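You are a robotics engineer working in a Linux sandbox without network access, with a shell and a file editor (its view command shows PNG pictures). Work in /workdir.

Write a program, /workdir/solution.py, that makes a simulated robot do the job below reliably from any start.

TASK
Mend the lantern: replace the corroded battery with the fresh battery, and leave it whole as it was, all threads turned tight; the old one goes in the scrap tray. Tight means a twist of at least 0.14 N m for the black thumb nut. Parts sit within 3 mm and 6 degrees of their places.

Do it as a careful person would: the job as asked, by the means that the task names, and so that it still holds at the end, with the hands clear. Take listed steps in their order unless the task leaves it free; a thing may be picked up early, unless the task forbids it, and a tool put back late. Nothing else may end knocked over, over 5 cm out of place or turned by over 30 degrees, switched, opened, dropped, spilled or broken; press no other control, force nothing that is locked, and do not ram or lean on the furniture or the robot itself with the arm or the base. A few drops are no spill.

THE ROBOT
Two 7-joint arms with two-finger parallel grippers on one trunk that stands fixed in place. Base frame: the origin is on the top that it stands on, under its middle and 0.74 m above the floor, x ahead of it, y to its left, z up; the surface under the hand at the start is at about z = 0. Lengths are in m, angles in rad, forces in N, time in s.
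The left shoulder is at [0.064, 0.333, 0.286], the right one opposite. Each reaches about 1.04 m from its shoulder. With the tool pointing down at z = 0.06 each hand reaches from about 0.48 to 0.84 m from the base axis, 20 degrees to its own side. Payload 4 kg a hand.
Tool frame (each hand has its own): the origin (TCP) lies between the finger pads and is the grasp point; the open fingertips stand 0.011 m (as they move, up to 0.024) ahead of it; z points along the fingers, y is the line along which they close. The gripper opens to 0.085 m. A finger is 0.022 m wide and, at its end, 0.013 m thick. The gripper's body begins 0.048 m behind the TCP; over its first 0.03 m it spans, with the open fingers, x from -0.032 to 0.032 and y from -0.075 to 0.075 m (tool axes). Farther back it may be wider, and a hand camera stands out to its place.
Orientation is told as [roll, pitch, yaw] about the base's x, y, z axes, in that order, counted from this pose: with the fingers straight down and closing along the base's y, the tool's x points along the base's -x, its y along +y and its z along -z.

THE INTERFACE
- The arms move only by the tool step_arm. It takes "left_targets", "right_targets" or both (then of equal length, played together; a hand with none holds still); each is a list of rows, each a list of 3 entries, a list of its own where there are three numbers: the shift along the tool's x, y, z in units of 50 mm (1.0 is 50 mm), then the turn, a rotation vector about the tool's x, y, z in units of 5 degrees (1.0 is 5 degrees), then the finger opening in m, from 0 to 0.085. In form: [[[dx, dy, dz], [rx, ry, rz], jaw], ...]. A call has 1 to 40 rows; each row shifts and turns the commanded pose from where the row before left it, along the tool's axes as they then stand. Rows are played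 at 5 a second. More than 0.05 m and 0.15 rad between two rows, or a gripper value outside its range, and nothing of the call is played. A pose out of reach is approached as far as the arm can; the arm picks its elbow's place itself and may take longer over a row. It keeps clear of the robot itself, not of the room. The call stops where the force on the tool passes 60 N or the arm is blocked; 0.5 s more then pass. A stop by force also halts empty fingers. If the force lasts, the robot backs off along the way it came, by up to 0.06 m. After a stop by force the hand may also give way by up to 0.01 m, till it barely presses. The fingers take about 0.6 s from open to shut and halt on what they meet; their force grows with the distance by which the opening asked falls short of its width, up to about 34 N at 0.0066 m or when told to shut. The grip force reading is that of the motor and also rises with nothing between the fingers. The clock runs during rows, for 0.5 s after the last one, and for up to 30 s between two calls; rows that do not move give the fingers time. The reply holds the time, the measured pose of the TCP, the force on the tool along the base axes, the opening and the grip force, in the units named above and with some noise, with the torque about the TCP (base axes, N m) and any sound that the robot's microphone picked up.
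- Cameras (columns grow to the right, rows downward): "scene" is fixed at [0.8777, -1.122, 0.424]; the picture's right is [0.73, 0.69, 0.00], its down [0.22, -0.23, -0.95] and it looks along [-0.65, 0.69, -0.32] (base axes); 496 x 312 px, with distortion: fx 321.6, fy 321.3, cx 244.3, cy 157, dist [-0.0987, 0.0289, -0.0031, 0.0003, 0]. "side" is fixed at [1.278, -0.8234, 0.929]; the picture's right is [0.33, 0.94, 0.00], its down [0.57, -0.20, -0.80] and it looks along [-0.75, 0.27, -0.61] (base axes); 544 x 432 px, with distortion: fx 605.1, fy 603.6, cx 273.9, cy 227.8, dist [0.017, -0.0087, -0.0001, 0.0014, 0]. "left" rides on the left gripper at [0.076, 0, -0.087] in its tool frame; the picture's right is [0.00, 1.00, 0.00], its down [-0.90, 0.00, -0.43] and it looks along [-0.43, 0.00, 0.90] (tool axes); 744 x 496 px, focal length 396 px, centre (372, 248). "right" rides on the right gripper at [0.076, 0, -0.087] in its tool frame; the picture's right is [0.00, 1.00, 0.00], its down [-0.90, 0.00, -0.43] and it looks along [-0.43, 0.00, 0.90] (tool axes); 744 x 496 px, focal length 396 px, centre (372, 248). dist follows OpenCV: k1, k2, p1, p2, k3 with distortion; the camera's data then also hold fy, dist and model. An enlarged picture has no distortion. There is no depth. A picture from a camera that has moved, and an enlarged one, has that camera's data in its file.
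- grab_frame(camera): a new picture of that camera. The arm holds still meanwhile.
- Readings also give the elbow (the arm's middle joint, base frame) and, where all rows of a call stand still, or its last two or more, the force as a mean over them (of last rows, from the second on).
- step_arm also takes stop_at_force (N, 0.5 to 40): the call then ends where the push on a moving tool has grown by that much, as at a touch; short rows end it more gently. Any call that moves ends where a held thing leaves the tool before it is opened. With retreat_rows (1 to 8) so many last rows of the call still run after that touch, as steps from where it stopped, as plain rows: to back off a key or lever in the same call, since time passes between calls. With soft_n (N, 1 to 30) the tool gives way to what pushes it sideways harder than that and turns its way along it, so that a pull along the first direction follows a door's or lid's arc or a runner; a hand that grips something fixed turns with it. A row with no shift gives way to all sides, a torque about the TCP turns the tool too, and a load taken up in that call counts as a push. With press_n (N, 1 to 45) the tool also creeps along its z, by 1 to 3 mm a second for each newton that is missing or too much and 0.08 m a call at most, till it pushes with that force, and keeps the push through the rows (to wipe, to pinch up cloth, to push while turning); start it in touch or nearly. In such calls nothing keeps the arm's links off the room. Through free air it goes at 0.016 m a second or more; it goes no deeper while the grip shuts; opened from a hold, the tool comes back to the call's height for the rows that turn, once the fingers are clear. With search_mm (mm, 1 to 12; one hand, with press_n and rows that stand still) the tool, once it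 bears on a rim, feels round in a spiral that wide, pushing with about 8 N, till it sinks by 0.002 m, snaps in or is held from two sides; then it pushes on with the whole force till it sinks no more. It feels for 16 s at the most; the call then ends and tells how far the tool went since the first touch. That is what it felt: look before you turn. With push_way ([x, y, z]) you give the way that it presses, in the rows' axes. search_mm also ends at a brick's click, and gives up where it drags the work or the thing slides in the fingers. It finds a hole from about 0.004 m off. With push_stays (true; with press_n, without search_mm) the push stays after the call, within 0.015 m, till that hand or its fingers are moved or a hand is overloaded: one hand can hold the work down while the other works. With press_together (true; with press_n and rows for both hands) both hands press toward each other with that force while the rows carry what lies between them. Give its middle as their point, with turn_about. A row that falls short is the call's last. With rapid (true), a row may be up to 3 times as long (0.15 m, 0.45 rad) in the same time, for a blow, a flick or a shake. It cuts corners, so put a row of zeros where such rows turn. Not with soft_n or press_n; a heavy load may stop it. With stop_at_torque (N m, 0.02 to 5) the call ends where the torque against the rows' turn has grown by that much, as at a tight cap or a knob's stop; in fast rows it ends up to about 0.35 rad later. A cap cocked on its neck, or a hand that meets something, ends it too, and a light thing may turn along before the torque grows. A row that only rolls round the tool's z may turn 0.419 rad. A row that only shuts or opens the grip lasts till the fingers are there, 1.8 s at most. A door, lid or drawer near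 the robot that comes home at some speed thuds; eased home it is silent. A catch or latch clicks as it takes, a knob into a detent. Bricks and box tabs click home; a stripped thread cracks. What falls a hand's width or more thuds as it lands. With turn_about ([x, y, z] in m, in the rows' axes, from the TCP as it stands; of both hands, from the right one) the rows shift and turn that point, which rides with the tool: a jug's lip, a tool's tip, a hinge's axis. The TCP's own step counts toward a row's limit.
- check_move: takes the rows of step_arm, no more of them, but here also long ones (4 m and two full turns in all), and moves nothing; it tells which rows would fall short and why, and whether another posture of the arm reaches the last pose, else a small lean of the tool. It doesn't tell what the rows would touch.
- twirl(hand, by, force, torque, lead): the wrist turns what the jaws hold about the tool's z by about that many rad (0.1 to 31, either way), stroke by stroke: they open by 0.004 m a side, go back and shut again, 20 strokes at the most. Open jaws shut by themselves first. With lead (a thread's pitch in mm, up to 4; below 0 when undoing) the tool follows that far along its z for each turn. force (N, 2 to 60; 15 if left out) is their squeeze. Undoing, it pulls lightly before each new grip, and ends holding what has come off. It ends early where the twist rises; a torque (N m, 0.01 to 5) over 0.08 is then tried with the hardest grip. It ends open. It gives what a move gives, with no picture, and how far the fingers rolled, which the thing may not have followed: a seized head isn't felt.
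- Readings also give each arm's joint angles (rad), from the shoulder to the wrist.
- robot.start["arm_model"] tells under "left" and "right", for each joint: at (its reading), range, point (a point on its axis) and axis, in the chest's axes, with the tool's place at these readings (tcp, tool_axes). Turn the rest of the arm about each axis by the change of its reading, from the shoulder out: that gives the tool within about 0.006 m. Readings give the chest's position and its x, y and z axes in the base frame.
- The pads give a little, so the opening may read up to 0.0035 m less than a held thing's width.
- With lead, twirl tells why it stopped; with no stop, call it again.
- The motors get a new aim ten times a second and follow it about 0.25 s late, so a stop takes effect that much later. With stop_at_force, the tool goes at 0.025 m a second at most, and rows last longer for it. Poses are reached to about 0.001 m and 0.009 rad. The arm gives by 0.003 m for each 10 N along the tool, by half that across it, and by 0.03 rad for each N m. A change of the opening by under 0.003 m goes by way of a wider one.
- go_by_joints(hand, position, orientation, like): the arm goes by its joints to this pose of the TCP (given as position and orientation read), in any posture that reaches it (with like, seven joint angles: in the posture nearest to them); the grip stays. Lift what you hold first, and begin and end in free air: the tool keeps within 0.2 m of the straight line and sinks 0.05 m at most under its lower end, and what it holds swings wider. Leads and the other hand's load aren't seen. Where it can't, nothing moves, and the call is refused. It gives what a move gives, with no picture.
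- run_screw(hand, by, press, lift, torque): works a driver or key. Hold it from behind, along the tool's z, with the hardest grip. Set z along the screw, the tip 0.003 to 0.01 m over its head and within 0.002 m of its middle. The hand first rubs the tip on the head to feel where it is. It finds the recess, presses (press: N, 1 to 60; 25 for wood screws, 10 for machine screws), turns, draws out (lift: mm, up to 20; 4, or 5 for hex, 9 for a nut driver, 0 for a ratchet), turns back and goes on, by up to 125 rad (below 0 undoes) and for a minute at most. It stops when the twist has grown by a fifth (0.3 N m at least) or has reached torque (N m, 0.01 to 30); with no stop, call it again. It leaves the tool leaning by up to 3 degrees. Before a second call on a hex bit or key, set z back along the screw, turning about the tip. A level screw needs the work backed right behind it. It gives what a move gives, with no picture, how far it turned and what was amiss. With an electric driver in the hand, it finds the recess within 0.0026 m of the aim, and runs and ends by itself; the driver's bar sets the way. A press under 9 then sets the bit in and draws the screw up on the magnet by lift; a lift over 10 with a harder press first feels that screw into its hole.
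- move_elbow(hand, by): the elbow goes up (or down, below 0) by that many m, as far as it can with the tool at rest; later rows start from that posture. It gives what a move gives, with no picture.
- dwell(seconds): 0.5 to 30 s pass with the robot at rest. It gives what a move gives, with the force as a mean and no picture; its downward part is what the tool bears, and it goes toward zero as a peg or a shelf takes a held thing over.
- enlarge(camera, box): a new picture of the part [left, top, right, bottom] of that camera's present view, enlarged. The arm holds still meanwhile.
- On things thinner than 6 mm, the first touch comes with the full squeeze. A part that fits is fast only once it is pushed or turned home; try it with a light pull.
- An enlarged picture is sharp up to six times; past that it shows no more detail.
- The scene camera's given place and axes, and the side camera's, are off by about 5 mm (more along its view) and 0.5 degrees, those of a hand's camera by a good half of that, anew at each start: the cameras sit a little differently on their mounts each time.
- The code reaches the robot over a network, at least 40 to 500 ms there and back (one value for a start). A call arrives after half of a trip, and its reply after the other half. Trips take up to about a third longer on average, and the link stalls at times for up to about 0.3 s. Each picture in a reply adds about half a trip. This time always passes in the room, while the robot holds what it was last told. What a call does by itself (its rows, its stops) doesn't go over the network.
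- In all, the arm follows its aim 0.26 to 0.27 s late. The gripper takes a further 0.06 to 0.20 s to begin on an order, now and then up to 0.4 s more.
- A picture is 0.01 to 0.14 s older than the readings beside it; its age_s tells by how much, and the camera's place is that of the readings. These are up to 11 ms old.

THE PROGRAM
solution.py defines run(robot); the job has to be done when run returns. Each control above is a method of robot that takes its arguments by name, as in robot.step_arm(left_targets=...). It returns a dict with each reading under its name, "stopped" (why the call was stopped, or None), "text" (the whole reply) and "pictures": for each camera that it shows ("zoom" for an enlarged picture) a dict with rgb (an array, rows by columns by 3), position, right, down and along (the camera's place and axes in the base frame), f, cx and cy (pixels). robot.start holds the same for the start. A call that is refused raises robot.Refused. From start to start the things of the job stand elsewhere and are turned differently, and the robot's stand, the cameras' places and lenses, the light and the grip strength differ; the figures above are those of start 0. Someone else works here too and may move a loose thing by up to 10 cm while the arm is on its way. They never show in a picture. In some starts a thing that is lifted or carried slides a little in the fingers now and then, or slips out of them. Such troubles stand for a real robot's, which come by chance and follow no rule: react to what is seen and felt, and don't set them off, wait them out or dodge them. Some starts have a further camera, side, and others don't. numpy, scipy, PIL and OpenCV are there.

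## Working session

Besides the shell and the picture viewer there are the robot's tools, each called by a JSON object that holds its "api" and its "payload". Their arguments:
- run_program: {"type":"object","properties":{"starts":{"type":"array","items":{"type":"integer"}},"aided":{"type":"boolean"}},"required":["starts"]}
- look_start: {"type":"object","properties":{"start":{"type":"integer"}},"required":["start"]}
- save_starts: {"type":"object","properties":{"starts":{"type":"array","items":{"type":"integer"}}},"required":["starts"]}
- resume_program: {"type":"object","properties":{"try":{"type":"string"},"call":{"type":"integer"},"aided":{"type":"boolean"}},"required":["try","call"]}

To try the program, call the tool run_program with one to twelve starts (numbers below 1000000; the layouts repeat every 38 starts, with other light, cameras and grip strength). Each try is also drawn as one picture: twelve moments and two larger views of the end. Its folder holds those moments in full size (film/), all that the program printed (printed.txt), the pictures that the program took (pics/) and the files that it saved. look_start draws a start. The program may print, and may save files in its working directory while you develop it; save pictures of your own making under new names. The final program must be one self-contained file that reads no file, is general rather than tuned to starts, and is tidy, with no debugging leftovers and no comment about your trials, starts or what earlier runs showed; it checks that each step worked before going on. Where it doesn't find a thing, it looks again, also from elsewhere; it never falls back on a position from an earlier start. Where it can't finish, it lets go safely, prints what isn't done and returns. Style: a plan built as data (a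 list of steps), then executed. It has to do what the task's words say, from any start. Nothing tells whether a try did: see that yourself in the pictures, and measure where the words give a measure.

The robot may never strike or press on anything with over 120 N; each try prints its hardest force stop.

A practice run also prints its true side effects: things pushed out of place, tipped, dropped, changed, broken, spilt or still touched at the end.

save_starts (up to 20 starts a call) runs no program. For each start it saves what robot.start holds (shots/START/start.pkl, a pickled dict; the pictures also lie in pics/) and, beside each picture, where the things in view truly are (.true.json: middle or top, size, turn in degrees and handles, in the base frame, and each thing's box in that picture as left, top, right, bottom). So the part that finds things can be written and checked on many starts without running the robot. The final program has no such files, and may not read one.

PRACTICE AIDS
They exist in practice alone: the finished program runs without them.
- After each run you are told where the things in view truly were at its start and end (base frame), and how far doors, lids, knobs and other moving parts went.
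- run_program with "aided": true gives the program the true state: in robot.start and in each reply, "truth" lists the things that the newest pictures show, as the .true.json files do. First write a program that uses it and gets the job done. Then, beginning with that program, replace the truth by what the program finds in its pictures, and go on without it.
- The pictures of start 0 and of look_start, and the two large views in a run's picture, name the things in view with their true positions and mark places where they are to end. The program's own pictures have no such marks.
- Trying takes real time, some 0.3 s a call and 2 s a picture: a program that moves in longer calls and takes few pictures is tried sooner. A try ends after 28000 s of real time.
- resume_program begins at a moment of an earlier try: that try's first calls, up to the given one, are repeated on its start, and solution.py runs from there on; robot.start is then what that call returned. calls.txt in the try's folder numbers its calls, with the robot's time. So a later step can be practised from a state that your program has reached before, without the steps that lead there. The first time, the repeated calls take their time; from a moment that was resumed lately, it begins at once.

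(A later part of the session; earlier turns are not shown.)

```bash
cd /workdir; cat src/d_body.py src/e_scene.py
```

```text
# ---------------------------------------------------------------- the robot's own body

DOWN = np.diag([-1.0, 1.0, -1.0, 1.0])
LENS = frame((0.076, 0, -0.087), pitch=-0.4447) @ frame(yaw=PI / 2)
WRIST = 0.31
SPANS = 0.252, 0.705
OPEN, SLIM = 0.085, 0.044
GIVE = 0.0003
POST = [disc(0.09, 0, 0.09), box(0.19, 0.07, 0.07, 0.125, x=-0.018), rod((0, 0, 0.1), (-0.175, 0, 0.8), 0.022),
        box(0.14, 0.15, 0.75, 0.88, x=-0.14)]


def finger_tip(jaw):
    """How far the finger tips stand ahead of the tool's origin."""
    return np.sqrt(0.0575 ** 2 - (jaw / 2 - 0.0055) ** 2) - 0.033


def fingers(jaw):
    tip = finger_tip(jaw)
    return [part for side in (-1, 1) for part in (
        box(0.022, 0.013, tip - 0.04, tip, y=side * (jaw / 2 + 0.0065)),
        box(0.027, 0.022, tip - 0.05, tip - 0.026, y=side * (jaw / 2 + 0.011)),
        box(0.038, 0.036, tip - 0.07, tip - 0.042, y=side * (jaw / 2 + 0.018)),
        box(0.038, 0.075, -0.095, -0.05, y=side * 0.0375))]


@lru_cache(None)
def hand_balls(jaw):
    body = [box(0.064, 0.064, -0.17, -0.075), box(0.025, 0.03, -0.12, -0.08, x=-0.043),
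            box(0.06, 0.026, -0.12, -0.083, x=0.068), box(0.045, 0.096, -0.165, -0.135, x=0.058)]
    return as_balls(fingers(jaw) + body)


class Chain:
    """The joints of one arm, from robot.start["arm_model"]."""

    def __init__(self, model, chest):
        self.rest, self.range = np.array(model["at"]), np.array(model["range"])
        self.points = carry(chest, model["point"])
        self.axes = np.array(model["axis"]) @ chest[:3, :3].T
        self.axes /= np.linalg.norm(self.axes, axis=1)[:, None]
        self.screws = np.zeros((7, 4, 4))
        self.screws[:, :3, :3] = np.cross(np.eye(3), self.axes[:, None])
        self.screws[:, :3, 3] = np.cross(self.points, self.axes)
        self.tool = frame(carry(chest, model["tcp"]))
        self.tool[:3, :3] = chest[:3, :3] @ np.array(model["tool_axes"]).T
        self.shoulder = np.r_[self.points[0, :2], self.points[1, 2]]
        self.sense = np.sign(self.axes[0, 2])

    def forward(self, joints):
        """The tool's pose, and a point and the direction of each joint's axis."""
        angles = (joints - self.rest)[:, None, None]
        turns = np.eye(4) + np.sin(angles) * self.screws + (1 - np.cos(angles)) * (self.screws @ self.screws)
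        poses = np.array(list(itertools.accumulate(turns, np.matmul)))
        points, axes = (np.einsum("nij,nj->ni", poses[:, :3, :3], each) for each in (self.points, self.axes))
        return poses[-1] @ self.tool, points + poses[:, :3, 3], axes

    def span(self, pose):
        """The distance from shoulder to wrist."""
        return np.linalg.norm(pose[:3, 3] - WRIST * pose[:3, 2] - self.shoulder)

    def bearing(self, point):
        return np.arctan2(point[..., 1] - self.shoulder[1], point[..., 0] - self.shoulder[0])

    def radius(self, point):
        return np.linalg.norm((point - self.shoulder)[..., :2], axis=-1)

    def upright(self, point, roll=0.0):
        """The tool pointing down at a point, rolled by so much from the middle of its wrist's range."""
        return frame(point, self.bearing(point) + PI + roll) @ DOWN

    def around(self, bearing, radius, height):
        x, y, _ = self.shoulder
        return np.stack([x + radius * np.cos(bearing), y + radius * np.sin(bearing), height], -1)

    def solve(self, pose):
        """Joint angles, with the elbow straight up, that put the tool there; None if there are none."""
        if not SPANS[0] < self.span(pose) < SPANS[1]:
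            return None
        bearing = self.bearing(pose[:3, 3] - WRIST * pose[:3, 2])
        roll = wrap(heading(pose) - bearing)
        joints = np.array([self.sense * bearing, 0.2, 0, 1.7, 0, 1.24, self.sense * roll])
        for _ in range(25):
            tool, points, axes = self.forward(joints)
            error = np.r_[pose[:3, 3] - tool[:3, 3], cv2.Rodrigues(pose[:3, :3] @ tool[:3, :3].T)[0].ravel()]
            if np.abs(error).max() < 5e-4:
                joints = wrap(joints)
                usable = ((joints > self.range[:, 0]) & (joints < self.range[:, 1])).all() and abs(joints[6]) < 2.97
                return joints if usable else None
            slope = np.vstack([np.cross(axes, tool[:3, 3] - points).T, axes.T]) * [1, 1, 0, 1, 1, 1, 1]
            change = slope.T @ np.linalg.solve(slope @ slope.T + 1e-5 * np.eye(6), error)
            joints = joints + change * min(1, 0.5 / np.abs(change).max())
        return None

    def links(self, joints):
        """The tool's pose, and the moving links as a line through shoulder, elbow, wrist and hand."""
        tool, points, _ = self.forward(joints)
        return tool, np.array([self.shoulder, points[3], points[5], carry(tool, (0, 0, -0.17))])

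    def column(self):
        return [disc(0.094, 0, 0.2, *self.shoulder[:2]), disc(0.125, 0.2, 0.34, *self.shoulder[:2])]


class Trouble(Exception):
    """Something did not go as planned. The step may be tried again."""


class Arm:
    """Moves one arm and keeps its readings."""

    base = None

    def __init__(self, robot, side):
        self.robot, self.side = robot, side
        chest = frame(robot.start["chest position"])
        chest[:3, :3] = np.transpose(robot.start["chest axes"])
        self.chain = Chain(robot.start["arm_model"][side], chest)
        self.note(robot.start)
        self.jaw = min(self.width, OPEN)
        self.mount, self.view, self.home, self.sector = None, None, self.joints, (-PI, PI)

    def note(self, reply):
        roll, pitch, yaw = reply[f"{self.side}_orientation"]
        self.pose = frame(reply[f"{self.side}_position"], yaw, pitch, roll) @ DOWN
        self.joints = np.array(reply[f"{self.side}_joint angles"])
        self.width, self.squeeze = reply[f"{self.side}_grip_width"], reply[f"{self.side}_finger_force"]
        self.force = np.array(reply.get(f"{self.side}_mean force", reply[f"{self.side}_contact_force"]))
        self.stopped = reply.get("stopped")
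        return bool(self.stopped)

    @property
    def rolled(self):
        """How far the hand is rolled from the middle of its wrist's range."""
        return self.joints[6] * self.chain.sense

    @property
    def downward(self):
        """Straight down, in the tool's axes."""
        return (-self.pose[2, :3]).tolist()

    def holds(self, width):
        return abs(self.width - width) < 0.003 and self.squeeze > 4

    def solids(self, joints):
        """Upper arm, forearm, wrist and hand."""
        tool, line = self.chain.links(joints)
        return ([rod(start, end, 0.055) for start, end in zip(line, line[1:])]
                + [rod(line[-1], carry(tool, (0, 0, 0.02)), 0.09)])

    def balls(self, joints, hand):
        """The arm as balls, from the middle of the upper arm on; the hand's balls are given in the tool's frame."""
        tool, line = self.chain.links(joints)
        stations = np.column_stack([np.interp(np.arange(0.5, 3, 0.15), range(4), axis) for axis in line.T])
        return np.vstack([np.c_[stations, np.full(len(stations), 0.05)], moved_balls(tool, hand)])

    def row(self, shift=(0, 0, 0), turn=(0, 0, 0)):
        return [(np.array(shift) / 0.05).tolist(), (np.degrees(turn) / 5).tolist(), float(self.jaw)]

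    def still(self, count=1):
        return [self.row()] * count

    def rise(self, height):
        return [self.row(shift=height * self.pose[2, :3])]

    def relax(self):
        """The row that takes the push or pull off the tool."""
        return self.rise(GIVE * self.force[2])

    def roll(self, angle, step=0.13):
        """Rows that turn the hand, anticlockwise as seen from above, no faster than the wrist alone can follow."""
        count = min(int(abs(angle) / step) + 1, 36)
        return [self.row(turn=(0, 0, -angle / count))] * count

    def play(self, rows, **options):
        """Plays rows; tells whether the call was stopped early."""
        return self.note(self.robot.step_arm(**{f"{self.side}_targets": rows}, **options))

    def grip(self, jaw):
        self.jaw = jaw
        self.play(self.still(2))

    def line(self, goal, step=0.02, **options):
        distance, angle = apart(self.pose, goal)
        count = int(min(max(distance / step, angle / 0.07), 38)) + 1
        poses = [between(self.pose, goal, k / count) for k in range(count + 1)]
        rows = [self.row(*np.split(untwist(inverse(one) @ other), 2)) for one, other in zip(poses, poses[1:])]
        return self.play(rows + self.still(), **options)

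    def go(self, goal, **options):
        """Goes straight to a pose, and expects to meet nothing."""
        if self.line(goal, **options) or apart(self.pose, goal)[0] > 0.01:
            raise Trouble(self.stopped or "the hand fell short of its goal")

    def settle(self, goal, aim=0.0005):
        """Goes to a pose, and again till the hand is this near to it sideways: each move lands a little off."""
        for _ in range(10):
            x, y, z = self.pose[:3, 3] - goal[:3, 3]
            if np.hypot(x, y) < aim and abs(z) < aim + 0.001 and apart(self.pose, goal)[1] < 0.009:
                return
            self.line(goal, 0.005, stop_at_force=6)

    def press(self, depth, force=3):
        """Creeps straight down, without the scatter of a move, till it sinks no more or has gone this far."""
        lowest, before = self.pose[2, 3] - depth, np.inf
        while lowest < self.pose[2, 3] < before - 0.002:
            before = self.pose[2, 3]
            self.play(self.still(10), press_n=force, push_way=self.downward)

    def feel_round(self):
        """Presses down and feels in a spiral for a way in."""
        self.play(self.still(2), press_n=5, search_mm=4, push_way=self.downward)

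    def touch(self, depth, force=3):
        """Goes slowly down by this much at most; tells whether something was met."""
        return self.line(shifted(self.pose, -depth * UP), 0.002, stop_at_force=force)

    def swing(self, goal):
        """Goes to these joint angles, in legs so short that the hand keeps near the straight line."""
        for joints in np.linspace(self.joints, goal, int(abs(goal[0] - self.joints[0]) / 1.3) + 2)[1:]:
            pose = self.chain.forward(joints)[0]
            orientation = Rotation.from_matrix((pose @ DOWN)[:3, :3]).as_euler("xyz")
            if self.note(self.robot.go_by_joints(hand=self.side, position=pose[:3, 3].tolist(),
                                                 orientation=orientation.tolist(), like=joints.tolist())):
                raise Trouble(self.stopped)


# ---------------------------------------------------------------- what is where

BOTH_WAYS = (0, PI)
ALL_ROUND = np.arange(8) * PI / 4
PAST_THE_STUDS = np.array([0, 1, -1, 4, 3, 5]) * PI / 4
LEANS = (-0.3, 0.35, -0.55, 0.6, -0.75, 0.75)
UPRIGHT = np.eye(4)
PROPPED = list(itertools.product((0.4, 0.75), ALL_ROUND[:4]))


def grasps(height, yaws, offset=0.0, leans=(0.0,)):
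    """Tool poses in a thing's frame with the finger pads at this height; offset and lean are away from the camera."""
    return [frame((0, 0, max(height, 0.0025 + 0.012 * np.cos(lean) + 0.011 * abs(np.sin(lean)))), yaw)
            @ frame((offset, 0, 0)) @ DOWN @ frame(pitch=-lean) @ frame((0, 0, -0.012))
            for lean in leans for yaw in yaws]


def side_grasps(lean, height, short=0.0):
    """The two tool poses that lean so far toward a round thing's y axis, with the pads `short` of its middle."""
    return [pose for side in (1, -1) for pose in grasps(height, [-side * PI / 2], -side * short, [side * lean])]


def toppled(blocks, angle, bearing=0.0):
    """The pose of a model that is tilted about a level axis and touches the table, its main block over the origin."""
    pose = frame(yaw=bearing, roll=angle) @ frame(yaw=-bearing)
    x, y, _ = (pose @ main_block(blocks).pose)[:3, 3]
    return shifted(pose, (-x, -y, -moved_balls(pose, as_balls(blocks))[:, 2].min()))


class Thing:
    """A rigid thing, with its frame under its middle. It rests on its base: the table (None), a thing or an arm.

    In the batteries, x points to the contacts. A part has a seat in the lantern, and must be aligned with that
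    from `mouth` above it. `grips` suit the lantern; `spare_grips` are for the open table. `crown` is the height of a
    flat top by which it can be slid. `grain` is the spacing of the places that a search tries, and `turns` are the
    ways round that can be told apart. `lies` are the poses that it may end in after a fall; `dropped_at` is where it
    fell from, till it is known to stand again. A round thing that lies on its side has its y axis up; `turners` are
    the grips that stand it up, and `carriers` move it as it lies.
    """

    def __init__(self, name, blocks, grain, width=None, opening=None, weight=0.0, seat=None, mouth=0.0,
                 grips=(), spare_grips=(), crown=None, falls=(), turners=(), carriers=()):
        self.name, self.blocks, self.grain, self.weight = name, blocks, grain, weight
        self.width, self.opening, self.grips, self.spare_grips = width, opening, list(grips), list(spare_grips)
        self.seat, self.mouth = seat, mouth
        self.presses = grasps(crown + 0.012, ALL_ROUND, leans=(0,) + LEANS[:4]) if crown else []
        self.round, self.lies = blocks in (NUT, GLOBE), [toppled(blocks, *fall) for fall in falls]
        self.turners, self.carriers = turners, carriers
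        self.turns = BOTH_WAYS if blocks in (FRESH, LEAFLET) else (0,)
        self.radius = as_balls(blocks)[:, 1].max()
        self.base = self.place = self.gripped = self.dropped_at = None

    @property
    def pose(self):
        return self.place if self.base is None else self.base.pose @ self.place

    @property
    def bearers(self):
        """This thing, what it rests on, what that rests on, and so on."""
        chain = [self]
        while chain[-1].base is not None:
            chain.append(chain[-1].base)
        return chain

    @property
    def known(self):
        return self.bearers[-1].pose is not None

    @property
    def held(self):
        return isinstance(self.base, Arm)

    @property
    def lying(self):
        return self.round and self.known and tilt(self.pose) > 0.5

    @property
    def seated(self):
        in_lantern = isinstance(self.base, Thing) and self.base.blocks is LANTERN
        return in_lantern and within(self.place, self.seat, 0.005, 0.12)

    def level(self, base):
        """The height at which it stands on a base."""
        return 0 if base is None else self.seat[2, 3] if base.blocks is LANTERN else TRAY_FLOOR

    def rest(self, base, pose):
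        self.base, self.place = base, pose if base is None else inverse(base.pose) @ pose

    def stand(self, base, pose):
        """Notes that it stands upright on a base, straight under or over that pose."""
        self.rest(base, frame((*pose[:2, 3], self.level(base)), heading(base.pose if base and self.round else pose)))
        self.dropped_at = None


def job_things():
    battery = dict(width=0.047, opening=0.056, weight=4.5, seat=frame((-0.001, 0, 0.005)), mouth=0.048, crown=0.047,
                   grips=grasps(0.042, BOTH_WAYS, leans=(0.1,)), spare_grips=grasps(0.031, BOTH_WAYS, leans=LEANS))
    nut = dict(width=0.0215, opening=0.034, mouth=0.012, falls=[(PI / 2, 0)],
               grips=grasps(0.015, ALL_ROUND), spare_grips=grasps(0.015, ALL_ROUND, leans=LEANS[:4]),
               turners=side_grasps(PI / 4, 0.019, 0.0085), carriers=side_grasps(PI / 2, 0.0135, 0.0045))
    return [
        Thing("tray", TRAY, 0.012),
        Thing("leaflet", LEAFLET, 0.011),
        Thing("lantern", LANTERN, 0.012, width=0.0135, opening=0.04, weight=10,
              grips=grasps(0.171, BOTH_WAYS), spare_grips=grasps(0.174, BOTH_WAYS, leans=LEANS[:4])),
        Thing("fresh battery", FRESH, 0.009, **battery),
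        Thing("corroded battery", CORRODED, 0.007, **battery),
        Thing("bar", BAR, 0.005, width=0.016, opening=0.026, seat=frame((-0.0315, 0, 0.052), PI / 2), mouth=0.021,
              grips=grasps(0.0145, BOTH_WAYS, 0.028), spare_grips=grasps(0.0145, BOTH_WAYS, 0.015, LEANS), crown=0.014),
        Thing("deck", DECK, 0.01, width=0.024, opening=0.044, weight=1, seat=frame((0, 0, 0.068)), mouth=0.096,
              grips=grasps(0.05, BOTH_WAYS), spare_grips=grasps(0.05, ALL_ROUND, leans=(0,) + LEANS[:4]),
              falls=PROPPED),
        Thing("globe", GLOBE, 0.004, width=0.058, opening=0.078, seat=frame((0, 0, 0.072)), mouth=0.012,
              grips=grasps(0.051, PAST_THE_STUDS), spare_grips=grasps(0.051, ALL_ROUND, leans=(0,) + LEANS[:4]),
              falls=[(PI / 2, 0)], turners=side_grasps(PI / 4, 0.048), carriers=side_grasps(PI / 2, 0.035, -0.008)),
        Thing("hood", HOOD, 0.012, width=0.0135, opening=0.04, weight=1, seat=frame((0, 0, 0.137)), mouth=0.018,
              grips=grasps(0.034, BOTH_WAYS), spare_grips=grasps(0.036, BOTH_WAYS, leans=LEANS), crown=0.044,
              falls=PROPPED),
        Thing("first nut", NUT, 0.004, seat=frame((STUD, 0, 0.152)), **nut),
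        Thing("second nut", NUT, 0.004, seat=frame((-STUD, 0, 0.152)), **nut)]


class Scene:
    """The things on the table, and the eyes to keep track of them."""

    def __init__(self, robot):
        self.robot = robot
        self.arms = [Arm(robot, side) for side in ("left", "right")]
        self.things = {thing.name: thing for thing in job_things()}
        self.lantern, self.tray, self.fresh = (self.things[name] for name in ("lantern", "tray", "fresh battery"))
        for thing in self.things.values():
            if thing.seat is not None and thing is not self.fresh:
                thing.base, thing.place = self.lantern, thing.seat
        self.stand = POST + [block for arm in self.arms for block in arm.chain.column()]
        self.table = None

    def other(self, arm):
        return self.arms[arm is self.arms[0]]

    def riders(self, base):
        return [thing for thing in self.things.values() if thing.base is base]

    def model(self, thing):
        """The blocks of a thing and of all that rides on it, in its frame."""
        return thing.blocks + [block.placed(rider.place) for rider in self.riders(thing) for block in rider.blocks]

    def load(self, arm):
        """The blocks of what a hand holds, in the tool's frame."""
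        return [block.placed(thing.place) for thing in self.riders(arm) for block in self.model(thing)]

    def solids(self, *but):
        """The blocks of all known things, but these and what they bear."""
        return [block.placed(thing.pose) for thing in self.things.values()
                if thing.known and not any(bearer in but for bearer in thing.bearers) for block in thing.blocks]

    def inset(self, points):
        """How far inside the table's edge these points lie."""
        return (TABLE[0].half[:2] - np.abs(carry(inverse(self.table), points)[..., :2])).min(-1)

    def on_table(self, points, margin):
        return self.inset(points) > margin

    def robot_blocks(self, seeing=None):
        """The robot itself as it stands, without the hand that is looking."""
        return self.stand + [block for arm in self.arms for block in arm.solids(arm.joints)[:3 if arm is seeing else 4]]

    def view(self, arm):
        """A new picture by a hand's camera, placed by the tool's pose: that is known better than the camera's."""
        picture = self.robot.grab_frame(camera=arm.side)["pictures"][arm.side]
        arm.view = View(picture, self.robot_blocks(arm), arm.pose @ LENS, arm.mount,
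                        [block.placed(arm.pose) for block in fingers(arm.width)])
        return arm.view

    def find_table(self, views):
        """Fits the table top, with its y axis toward the green wall."""
        feet = np.array([arm.chain.shoulder * (1, 1, 0) for arm in self.arms])

        def best(guesses, reaches):
            matches = [Match(TABLE, guess, views, self.solids(), reaches=reaches) for guess in guesses
                       if TABLE[0].placed(guess).distance(feet).max() < 0.001]
            if not matches:
                raise Trouble("the table's edges are not to be seen")
            return max(matches, key=lambda match: match.worth).pose

        pose = best(candidates(TABLE, views, lattice(np.zeros(3), 0.6, 0.03), 0.035, 12), (20, 10, 6))
        pose = best([pose @ frame((slide, 0, 0)) for slide in np.arange(-0.6, 0.61, 0.03)], (16, 6))
        beyond = np.array([(x, y, 0) for x in np.linspace(-1, 1, 40) for y in (0.4, 0.45, 0.5)])
        self.table = max((pose, pose @ frame(yaw=PI)), key=lambda turned: sum(
            np.nansum(view.read(tone(view.rgb, "green"), view.project(carry(turned, beyond)))) for view in views))

    def fits(self, thing, views, places, count, play, lie):
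        """The clear matches for a thing near these places, upright or in one of its lies."""
        model, cover = self.model(thing), self.solids(thing)
        former = heading(thing.pose) if thing.known else 0.0
        turns = BOTH_WAYS if tilt(lie) and thing.blocks is not GLOBE else thing.turns
        tilted, places, matches = placed(model, lie), places[self.on_table(places, -0.02)], []
        if len(places):
            shown = np.any([view.shows(places + main_block(tilted).bounds[1, 2] * UP, cover) for view in views], 0)
            free = room_at(cover + self.stand, places + 0.002 * UP) > -0.001
            places = places[shown & (free | (places[:, 2] > 0))]
        for guess in candidates(tilted, views, places, thing.grain, count) if len(places) else ():
            yaw = former + (0 if thing.round and not tilt(lie) else wrap(2 * (heading(guess) - former)) / 2)
            reach = np.clip(1.3 * thing.grain * views[0].focal[0] / apart(views[0].pose, guess)[0], 14, 40)
            reaches = np.geomspace(reach, 3, int(reach / 14) + 3).round().astype(int)
            matches += [Match(model, frame(guess[:3, 3], yaw + turn) @ lie, views, cover, play, reaches)
                        for turn in turns]
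        twins = [each for each in self.things.values() if each.blocks is thing.blocks and each is not thing]
        solids, middle = cover + self.stand + [box(4, 4, -0.1, 0)], main_block(model).pose
        return [match for match in matches if match.clear
                and all(apart(match.pose @ middle, twin.pose @ middle)[0] > 0.016 for twin in twins)
                and clearance(solids, moved_balls(match.pose, as_balls(model))) > -0.006]

    def best_of(self, thing, matches):
        """The best of these matches, or None. The thing is taken to have turned least."""
        former = thing.pose if thing.known else UPRIGHT
        return max(matches, key=lambda match: match.worth + np.cos(apart(former, match.pose)[1]), default=None)

    def search(self, thing, views, middle, reach):
        """The best match for a thing that stands or lies on the table somewhere round that point, or None."""
        places = lattice(middle * (1, 1, 0), reach, thing.grain)
        lies = [UPRIGHT] if thing.dropped_at is None else [UPRIGHT, *thing.lies]
        return self.best_of(thing, [match for lie in lies for match in self.fits(thing, views, places, 6, FLAT, lie)])

    def under(self, thing, pose):
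        """The base of a thing that lies there."""
        return next((base for base in (self.lantern, self.tray) if base is not thing
                     and base.blocks[0].placed(base.pose).distance(at_height(pose, 0.01)[:3, 3]) < 0), None)

    def trace(self, thing, views):
        """Finds a thing that has fallen from where it is thought to be; it may lie askew, or on another thing."""
        x, y, z = thing.pose[:3, 3]
        floor, *shelves = (lattice((x, y, height), 0.04 if height else 0.2, thing.grain)
                           for height in np.arange(0, min(z and z + thing.mouth, 0.17) + 0.02, 0.012))
        trials = [(places, UPRIGHT) for places in (floor, *shelves)]
        trials += itertools.product((floor, np.vstack(shelves)), thing.lies)
        matches = [match for places, lie in trials for match in self.fits(thing, views, places, 3, ASKEW, lie)
                   if tilt(match.pose) > 0.3 or match.pose[2, 3] > thing.level(self.under(thing, match.pose)) - 0.006]
        if not matches:
            return False
        match = self.best_of(thing, matches)
        base = self.under(thing, match.pose)
        if abs(match.pose[2, 3] - thing.level(base)) < 0.0035 and tilt(match.pose) < 0.08:
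            thing.stand(base, match.pose)
        else:
            x_up, y_up = match.pose[2, :2]
            thing.rest(base, match.pose @ frame(yaw=np.arctan2(-x_up, y_up) * thing.round))
        return True

    def sight(self, thing, views, sure=0.8):
        """Brings a thing's pose up to date if these views show it; gives the match."""
        if thing.base is not None:
            match = self.sight(thing.base, views, 0.6)
            if not match.good:
                return match
        match, *others = (Match(self.model(thing), thing.pose @ frame(yaw=turn), views, self.solids(thing))
                          for turn in thing.turns)
        if thing.base is None and not (match.good and match.share > sure):
            others.append(self.search(thing, views, thing.pose[:3, 3], 0.15))
        for other in others:
            if other and other.good and (not match.good or other.worth > 1.15 * match.worth):
                match = other
        if match.good:
            thing.rest(thing.base, match.pose)
        return match

    def confirm(self, thing, view):
        """Makes sure that a thing stands where it was seen last, as far as this view tells."""
        match = Match(self.model(thing), thing.pose, [view], self.solids(thing))
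        if match.absent or match.good and apart(match.pose, thing.pose)[0] > 0.006 + 2 * match.doubt[:2].max():
            raise Trouble(f"the {thing.name} has moved")

    def sight_held(self, thing):
        """Brings a thing's pose in the hand up to date: it may have slid down in the fingers."""
        arm = thing.base
        view, model, best = self.view(arm), self.model(thing), None
        for slide in (0, 0.006, 0.012, 0.018):
            match = Match(model, shifted(arm.pose @ thing.gripped, -slide * UP), [view], [],
                          ROUND_IN_HAND if thing.round else IN_HAND, reaches=(14, 8, 4, 3))
            if best is None or match.worth > 1.15 * best.worth:
                best = match
            if best.share > 0.85:
                break
        if best.good:
            thing.rest(arm, best.pose)
        return best
```

```bash
cd /workdir; cat src/f_planner.py
```

```text
# ---------------------------------------------------------------- where the arms can go

MARGIN = 0.02
FLOOR = box(4, 4, -0.1, 0.06)
UNEXPLORED = box(4, 4, -0.1, 0.28)
BATTERY_ROOM = FRESH + [box(0.06, 0.13, 0.06, 0.3)]
SWEEP = 2.1
CREEP = 0.014
# For a free place: its price, the room all round it, and the effort that it may take to get at it.
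ROOMINESS = [(0.0, 0.035, 0.5), (0.15, 0.022, 0.8), (0.5, 0.013, 1.2), (1.0, 0.008, 3.0)]


def hover(tool, base):
    """The pose over a grip from which the hand, and what it holds, can move sideways."""
    return at_height(tool, max(tool[2, 3] + 0.1, 0.25 if base is not None and base.name == "lantern" else 0.15))


def alike(one, other):
    return within(one, other, 0.01, 0.1)


def cheapest_path(costs, free):
    """A cheap path from node 0 to node 1 along free edges, or None. As few edges as may be are tried."""
    ahead = 1.2 * dijkstra(costs.T, indices=1)
    queue, reached = [(0, 0, [0])], set()
    for _ in range(1500):
        while queue and queue[0][2][-1] in reached:
            heapq.heappop(queue)
        if not queue:
            break
        _, spent, path = heapq.heappop(queue)
        last = path[-1]
        if last and not free(path[-2], last):
            continue
        if last == 1:
            return path
        reached.add(last)
        for node in np.flatnonzero(np.isfinite(costs[last] + ahead)).tolist():
            heapq.heappush(queue, (spent + costs[last, node] + ahead[node], spent + costs[last, node], path + [node]))
    return None


class Hazard:
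    """The harm that it may do if a thing slips from the hand: 1 low over the bare table, more high up or over
    other things, and most beyond the table's edge. The risk of a way is the hazard summed along it.
    """

    REACH, CELL = 1.2, 0.025

    def __init__(self, scene, thing):
        self.spots = lattice(np.zeros(3), self.REACH, self.CELL)
        room = room_at(scene.solids(thing) + scene.stand, self.spots + 0.002 * UP) - thing.radius
        self.harm = 1 + 5 * ramp(room, 0.02, -0.03) + 20 * ramp(scene.inset(self.spots), 0.09, 0.0)

    def at(self, points):
        x, y = np.moveaxis(np.rint((points[..., :2] + self.REACH) / self.CELL).astype(int), -1, 0)
        return self.harm.reshape(math.isqrt(len(self.harm)), -1)[x, y] + 6 * ramp(points[..., 2], 0.12, 0.4)

    def swings(self, chain, points):
        """The risk of a swing round the shoulder between each two of these points."""
        polar, back = np.unique(np.c_[chain.bearing(points), chain.radius(points), points[:, 2]].round(3), axis=0,
                                return_inverse=True)
        track = chain.around(*np.moveaxis(np.linspace(polar[:, None], polar, 12), -1, 0))
        risks = (np.linalg.norm(np.diff(track, axis=0), axis=-1) * self.at((track[1:] + track[:-1]) / 2)).sum(0)
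        return risks[back][:, back]

    def spread(self, arm, start):
        """The spots on the table's plane that an arm reaches, and the least risk of a way from a point to each."""
        bearings, radii = arm.chain.bearing(self.spots), arm.chain.radius(self.spots)
        least, most = np.clip(arm.sector, -3, 3)
        inside = (0.19 < radii) & (radii < 0.74) & (least < bearings) & (bearings < most)
        tree, harm = KDTree(self.spots[inside]), self.harm[inside]
        steps = tree.sparse_distance_matrix(tree, 1.5 * self.CELL, output_type="coo_matrix")
        steps.data *= (harm[steps.row] + harm[steps.col]) / 2
        return tree.data, dijkstra(steps, indices=tree.query(start)[1])


class Planner:
    """Works out postures, routes, viewpoints, grips and free places. It moves nothing."""

    def __init__(self, scene):
        self.scene, self.worker, self.ground = scene, None, UNEXPLORED
        self.barred_poses, self.barred_swings, self.barred_places = [], [], []

    def unbar(self):
        self.barred_poses, self.barred_swings, self.barred_places = [], [], []

    def obstacles(self, arm, *but, now=False):
        """What an arm must keep clear of, with the other arm at its home, or as it stands now."""
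        scene, idle = self.scene, self.scene.other(arm)
        return (scene.solids(arm, *but) + scene.stand + [WALL.placed(scene.table)]
                + idle.solids(idle.joints if now else idle.home))

    def hand(self, arm):
        """A hand as it travels: with what it holds, or else half shut."""
        load = self.scene.load(arm)
        return np.vstack([hand_balls(round(arm.width, 2)), as_balls(load)]) if load else hand_balls(SLIM)

    def posture(self, arm, pose):
        if (arm.sector[0] < arm.chain.bearing(pose[:3, 3] - WRIST * pose[:3, 2]) < arm.sector[1]
                and not any(each is arm and alike(pose, other) for each, other in self.barred_poses)):
            return arm.chain.solve(pose)
        return None

    def effort(self, arm, poses, hand, blocks, margin):
        """How awkward the worst of these poses is: 0 for easy, about 1 near a limit, infinity past one."""
        worst = 0.0
        for pose in poses:
            joints = self.posture(arm, pose)
            gap = -1 if joints is None else clearance(blocks, arm.balls(joints, hand))
            if gap < margin:
                return np.inf
            span, roll = arm.chain.span(pose), abs(joints[6])
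            worst = max(worst, 0.05 * roll + 1.5 * ramp(roll, 2.15, 2.9) + ramp(span, 0.29, SPANS[0])
                        + ramp(span, 0.63, SPANS[1]) + ramp(gap, margin + 0.025, margin))
        return worst

    # -- routes

    def route(self, arm, goal, now=False):
        """Poses and joint angles by way of which an arm can swing to a pose; None if there is no way."""
        if self.posture(arm, goal) is None:
            return None
        chain, ends = arm.chain, (arm.pose, goal)
        bearings = [chain.bearing(end[:3, 3]) for end in ends]
        rolls = [np.clip(wrap(heading(end) - bearing), -1.5, 1.5) for end, bearing in zip(ends, bearings)]
        levels = ((0.21, 0.4), (0.33, 0.42), (0.48, 0.42))
        stations = [at_height(end, z) for end in ends for z in (0.22, 0.32, 0.42) if z > end[2, 3] + 0.02]
        stations += [chain.upright(chain.around(bearing, *level), roll)
                     for bearing, roll in zip(bearings, rolls) for level in levels]
        load = self.scene.riders(arm)
        lean = inverse(frame(goal[:3, 3], heading(goal))) @ goal if load else frame(yaw=PI) @ DOWN
        hang = np.linalg.norm(load[0].place[:3, 3]) if load else 0.06
        low = [frame(chain.around(bearing, radius, hang + height), bearing + roll) @ lean
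               for bearing in np.linspace(*bearings, int(np.ptp(bearings) / 0.35) + 2)
               for radius in (0.2, 0.26, 0.34, 0.44, 0.56) for height in (0.1, 0.19)
               for roll in np.linspace(-2.25, 2.25, 7)]
        route = self.way_through(arm, goal, stations + low if load else stations, now, MARGIN)
        if route is None:
            stations += low + [shifted(end, spot) for end in ends for spot in lattice(0.05 * UP, 0.07, 0.07)]
            stations += [chain.upright(chain.around(bearing, *level), roll) for bearing in np.arange(-2.8, 2.9, 0.4)
                         for level in levels + ((0.27, 0.25),) for roll in (-1.5, 0, 1.5)]
            route = self.way_through(arm, goal, stations, now, MARGIN)
        return route or now and self.way_through(arm, goal, stations, now, MARGIN / 2) or None

    def way_through(self, arm, goal, stations, now, margin):
        """The quickest and safest chain of swings by way of some of these poses."""
        hand, blocks = self.hand(arm), self.obstacles(arm, now=now) + [self.ground]
        stops = zip([arm.pose, goal] + stations, [arm.joints] + [self.posture(arm, pose) for pose in [goal] + stations])
        stops = [(pose, angles, gaps(blocks, arm.balls(angles, hand))) for pose, angles in stops if angles is not None]
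        least = np.minimum(np.minimum(stops[0][2], stops[1][2]) - 0.002, margin)
        poses, joints, room = map(np.array, zip(*(stop for stop in stops if (stop[2] > least).all())))
        turns = np.abs(joints[:, None] - joints)
        costs = 3 * turns.max(2) + 1
        for thing in self.scene.riders(arm):
            costs += 20 * Hazard(self.scene, thing).swings(arm.chain, (poses @ thing.place)[:, :3, 3])

        @lru_cache(None)
        def free(one, other):
            if any(alike(poses[one], start) and alike(poses[other], end) for start, end in self.barred_swings):
                return False
            need = np.minimum(np.minimum(room[one], room[other]), margin) - 0.004
            shares = np.linspace(0, 1, int(15 * turns[one, other].max()) + 8)[1:-1]
            return all((gaps(blocks, arm.balls(joints[one] + share * (joints[other] - joints[one]), hand)) > need).all()
                       for share in np.r_[shares[2::4], shares[::4], shares[1::2]])

        near_by = turns[:, :, 0] < (7 if len(poses) < 20 else 0.6)
        near_by[0, 1] = True
        path = cheapest_path(np.where(near_by, costs, np.inf), free)
        if path is None:
            return None
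        on_path = np.isin(np.arange(len(poses)), path)
        path = cheapest_path(np.where(np.outer(on_path, on_path), costs, np.inf), free)
        return [(poses[node], joints[node]) for node in path[1:]]

    def allot(self, arm):
        """Sets how far an arm can swing round, and its home: as far from the other arm as the wall allows."""
        chain, blocks = arm.chain, self.scene.stand + [WALL.placed(self.scene.table)]
        postures = {bearing: chain.solve(chain.upright(chain.around(bearing, 0.21, 0.4)))
                    for bearing in np.arange(-3, 3.01, 0.1)}
        runs = [list(run) for free, run in itertools.groupby(postures, key=lambda bearing: clearance(
            blocks, arm.balls(postures[bearing], hand_balls(OPEN))) > MARGIN + 0.01) if free]
        if runs:
            run = min(runs, key=lambda run: np.abs(run - chain.bearing(arm.pose[:3, 3])).min())
            arm.sector = run[0] - 0.3, run[-1] + 0.3
            outward = np.sign(chain.shoulder[1]) * PI / 2
            bearing = min(run[1:-1] or run, key=lambda each: abs(each - outward))
            stretched = chain.solve(chain.upright(chain.around(bearing, 0.38, 0.4)))
            roomy = abs(bearing - outward) < 0.3 and clearance(blocks, arm.balls(stretched, hand_balls(OPEN))) > 0.06
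            arm.home = stretched if roomy else postures[bearing]

    # -- viewpoints

    def vantages(self, arm, poses, points, cost):
        """The poses that an arm can take, with the share of these points that each shows; the best first."""
        scene, idle = self.scene, self.scene.other(arm)
        cover = [block for block in scene.solids(arm) + scene.stand + idle.solids(idle.home) if block.opaque]
        view, load, shares = copy.copy(arm.view), scene.load(arm), []
        view.arms = []
        for pose in poses:
            view.given = pose @ LENS
            shares.append(view.shows(points, cover + [block.placed(pose) for block in load]).mean())
        blocks, hand = self.obstacles(arm) + [self.ground], self.hand(arm)
        offers = (offer for offer in sorted(zip(shares, poses), key=lambda offer: cost(offer[1]) - offer[0])
                  if self.effort(arm, offer[1:], hand, blocks, MARGIN) < 1.2)
        return (offer for offer in itertools.islice(offers, 8) if self.route(arm, offer[1]))

    def overlooks(self, arm, points, views):
        """Poses high over the table that show these points, away from where those views were taken."""
        chain = arm.chain
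        poses = [chain.upright(chain.around(bearing, radius, 0.41), roll) for bearing in np.arange(-2.8, 2.9, 0.4)
                 for radius in (0.25, 0.45) for roll in (-2, -1, 0, 1, 2)]
        poses = [pose for pose in poses if self.scene.on_table(pose[:3, 3], -0.15)
                 and all(np.linalg.norm((pose @ LENS)[:3, 3] - view.eye) > 0.05 for view in views)]
        return self.vantages(arm, poses, points, lambda pose: 0.02 * sum(apart(arm.pose, pose)))

    def viewpoints(self, arm, thing, eyes):
        """Poses for a close look at a thing, away from where the camera has been already."""
        block = main_block([block.placed(thing.pose) for block in self.scene.model(thing)])
        top = carry(block.pose, block.ring(24)[0] + block.half[2] * UP)
        middle = at_height(thing.pose, top[:, 2].max())[:3, 3]
        poses = [arm.chain.upright(spot + rise * UP, roll) for spot in lattice(middle, 0.14, 0.07)
                 for rise in (0.12, 0.2, 0.3) for roll in (-2.1, -1.4, -0.7, 0, 0.7, 1.4, 2.1)]
        poses = [pose for pose in poses if 0.26 < arm.chain.span(pose) < 0.69
                 and all(np.linalg.norm((pose @ LENS)[:3, 3] - eye) > 0.15 for eye in eyes)]

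        def cost(pose):
            return 2 * np.linalg.norm((pose @ LENS)[:3, 3] - middle) + 0.04 * apart(arm.pose, pose)[1]

        return self.vantages(arm, sorted(poses, key=cost)[:250], top, cost)

    # -- grips

    def access(self, arm, grip, thing, base, pose, spare=0.0):
        """The effort for an arm to take a thing from this pose on this base, or to put it there."""
        tool, hand = pose @ grip, hand_balls(thing.opening)
        if not SPANS[0] < arm.chain.span(tool) < SPANS[1] or carry(tool, hand[:, :3])[:, 2].min() < 0:
            return np.inf
        fitted = base is self.scene.lantern and tilt(pose) < 0.5
        blocks = self.obstacles(arm, *((thing, base) if fitted else (thing,)))
        poses = [tool, between(tool, hover(tool, base), 0.5)]
        if thing.blocks is NUT and fitted:
            poses += [arm.chain.upright(tool[:3, 3], roll) for roll in np.linspace(-SWEEP, SWEEP, 5)]
        effort = self.effort(arm, poses, hand, blocks, 0.001 + spare)
        if effort < np.inf:
            effort = max(effort, self.effort(arm, [hover(tool, base)], hand, blocks, 0.003 + spare))
        return effort

    def priced(self, holds):
        """These grips for either arm, each with a price: the working arm and an upright hand are cheapest."""
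        return [(0.4 * (arm is not self.worker) + 4 * (1 + grip[2, 2]), arm, grip)
                for arm in self.scene.arms for grip in holds]

    def holds(self, thing, base):
        """The arms and grips that may serve for a thing on this base, each with a price."""
        if thing.lying:
            return self.priced(thing.turners + thing.carriers)
        if base is self.scene.lantern:
            return [(0.0, self.worker, grip) for grip in thing.grips]
        return self.priced(thing.grips + thing.spare_grips)

    def options(self, thing, base, poses, holds=None):
        """The ways to get at a thing in one of these poses, as (cost, arm, grip, pose); the cheapest first."""
        ways = [(price + self.access(arm, grip, thing, base, pose), arm, grip, pose)
                for price, arm, grip in (self.holds(thing, base) if holds is None else holds) for pose in poses]
        return sorted((way for way in ways if way[0] < np.inf), key=lambda way: way[0])

    def first_grip(self, thing, takers):
        """The arm and grip to take a thing with: one of the takers, else one that can hand it on; or None."""
        ways = self.options(thing, thing.base, [thing.pose])
        direct = [way for way in ways if any(way[1] is taker and way[2] is hold for _, taker, hold in takers)]
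        for _, arm, grip, _ in (direct if takers else ways)[:4]:
            if self.route(arm, hover(thing.pose @ grip, thing.base)):
                return arm, grip
        for _, arm, grip, _ in ways[:8] if takers else ():
            if (self.route(arm, hover(thing.pose @ grip, thing.base))
                    and self.parking(thing, arm, grip, takers) is not None):
                return arm, grip
        return None

    def slide(self, thing):
        """An arm, a way to press on a thing that no hand gets round, and the nearest pose where one does; or None."""
        scene, start = self.scene, thing.pose
        foot, blocks = as_balls(thing.blocks), scene.solids(thing) + scene.stand
        least = np.minimum(gaps(blocks, moved_balls(start, foot)) - 0.001, 0.01)
        ways = self.options(thing, None, [start], self.priced(thing.presses))
        shifts = sorted(lattice(np.zeros(3), 0.15, 0.025), key=np.linalg.norm)
        for limit, shift in itertools.product((0.8, 2.5), shifts if ways else ()):
            path = [shifted(start, share * shift) for share in np.linspace(0.2, 1, 5)]
            if (all((gaps(blocks, moved_balls(pose, foot)) > least).all() for pose in path)
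                    and scene.on_table(carry(path[-1], foot[:, :3]), 0.01).all()
                    and all(any(way[0] < limit for way in self.options(thing, None, [pose])) for pose in path[:2:-1])):
                for _, arm, press, _ in ways:
                    if (all(self.access(arm, press, thing, None, pose) < 3 for pose in path)
                            and self.route(arm, hover(start @ press, None))):
                        return arm, press, path[-1]
        return None

    # -- places

    def places(self, thing, spots, costs, yaws):
        """Poses at these spots in which a thing stands free on the table, with the effort that each is worth.

        Cheap and roomy ones come first.
        """
        scene = self.scene
        foot, blocks = as_balls(scene.model(thing)), scene.solids(thing) + scene.stand + self.barred_places
        wanted = [block.placed(each.pose) for each, room in ((scene.lantern, LANTERN), (scene.fresh, BATTERY_ROOM))
                  if each is not thing and each.base is None for block in room]
        room = room_at(blocks, spots + 0.01 * UP) - thing.radius
        choices = [(costs[index] + price, index, spare, limit) for price, spare, limit in ROOMINESS
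                   for index in np.flatnonzero(scene.on_table(spots, 0.03) & (room > spare))]
        for _, index, spare, limit in sorted(choices):
            for yaw in yaws(spots[index]):
                pose = frame(spots[index], yaw)
                balls = moved_balls(pose, foot)
                if (scene.on_table(balls[:, :3], max(spare, 0.02)).all() and clearance(blocks, balls) > spare
                        and clearance(wanted, balls) > 1.6 * spare):
                    yield pose, limit

    def parking(self, thing, arm, grip, takers):
        """A free place where an arm with this grip can set a thing down, and one of the takers can get at it."""
        scene, chain, lie = self.scene, arm.chain, thing.lies[0] if thing.lying and grip[2, 2] > -0.3 else UPRIGHT
        spots, risks = Hazard(scene, thing).spread(arm, thing.pose[:3, 3] * (1, 1, 0))

        def strain(each):
            return np.abs(each.chain.radius(spots) - 0.44)

        def yaws(spot):
            return chain.bearing(spot) - heading(lie @ grip) + np.array([0, 0.8, -0.8, 1.6, -1.6, 2.2, -2.2])

        strains = np.maximum(strain(arm), np.min([strain(taker) for _, taker, _ in takers], 0))
        spots, risks, strains = (each[strains < 0.3] for each in (spots, risks, strains))
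        post = chain.bearing(np.zeros(3))
        past_post = (chain.bearing(spots) < post) != (chain.bearing(thing.pose[:3, 3]) < post)
        hemmed_in = ramp(room_at(scene.stand + scene.solids(thing), spots + 0.14 * UP), 0.2, 0.08)
        costs = 0.4 * risks + 6 * strains ** 2 + 0.3 * past_post + 0.2 * hemmed_in
        fitting = (pose @ lie for pose, limit in itertools.islice(self.places(thing, spots, costs, yaws), 4000)
                   if self.access(arm, grip, thing, None, pose @ lie) < limit
                   and any(self.access(taker, hold, thing, None, pose @ lie) < limit for _, taker, hold in takers))
        return next((pose for pose in itertools.islice(fitting, 12)
                     if not thing.held or self.route(arm, hover(pose @ grip, None))), None)

    def haul(self, goal, ways):
        """Of these ways to take the lantern, an arm and grip that carry it to a pose, and three stops; or None."""
        lantern, start = self.scene.lantern, self.scene.lantern.pose
        holds = [(arm, grip) for _, arm, grip, _ in ways if self.access(arm, grip, lantern, None, goal) < 3]
        leg, aside = apart(start, goal)[0] / 2, np.cross(UP, (goal - start)[:3, 3])
        for bend, lift, (arm, grip) in itertools.product((0, 0.15, -0.15), (0.012, 0.06), holds):
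            hand = np.vstack([hand_balls(0.02), moved_balls(inverse(grip), as_balls(self.scene.model(lantern)))])
            blocks, middle = self.obstacles(arm, lantern), shifted(between(start, goal, 0.5), bend * aside)
            stops = [shifted(pose, lift * UP) for pose in (start, middle, goal)]
            if all(self.effort(arm, [between(end, stops[1], share) @ grip for end in stops[::2]], hand, blocks,
                               0.003 + min(0.1 * share * leg, 0.007)) < 4
                   for share in np.linspace(1, 0, int(leg / 0.02) + 3)):
                return arm, grip, stops
        return None

    def workable(self, arm, pose, limit):
        """Whether an arm gets at every part if the lantern stands there, either way round, and creeps a little."""
        lantern = self.scene.lantern
        return all(any(self.access(arm, grip, part, lantern, pose @ frame(yaw=turn) @ part.seat, CREEP) < limit
                       for grip in part.grips) for part in self.scene.riders(lantern) for turn in BOTH_WAYS)

    def workplace(self):
        """The arm that is to do the work, and where the lantern is to go for it (None if it can stay)."""
        lantern, choices = self.scene.lantern, []
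        middle, ways = lantern.pose[:3, 3], self.options(lantern, None, [lantern.pose])[:8]
        prices = {limit: price for price, _, limit in ROOMINESS}
        for arm in sorted(self.scene.arms, key=lambda each: abs(each.chain.radius(middle) - 0.35)):
            relays = 0.15 * sum(not 0.24 < arm.chain.radius(thing.pose[:3, 3]) < 0.66
                                for thing in (self.scene.tray, self.scene.fresh))
            choices += [(relays + prices[limit], arm, None) for limit in prices
                        if self.workable(arm, lantern.pose, limit)][:1]
            spots = np.array([spot for spot in lattice(middle, 0.5, 0.02) if 0.26 < arm.chain.radius(spot) < 0.58])
            for pose, limit in self.places(lantern, spots, np.linalg.norm(spots - middle, axis=1),
                                           lambda _: heading(lantern.pose) + np.array([0, 0.4, -0.4, 0.8, -0.8])):
                cost = relays + 0.1 + apart(lantern.pose, pose)[0] + prices[limit]
                if cost > min([choice[0] for choice in choices] + [2]):
                    break
                if self.workable(arm, pose, limit) and self.haul(pose, ways):
                    choices.append((cost, arm, pose))
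                    break
        if not choices:
            raise Trouble("no place was found where an arm gets at the whole lantern")
        return min(choices, key=lambda choice: choice[0])[1:]
```

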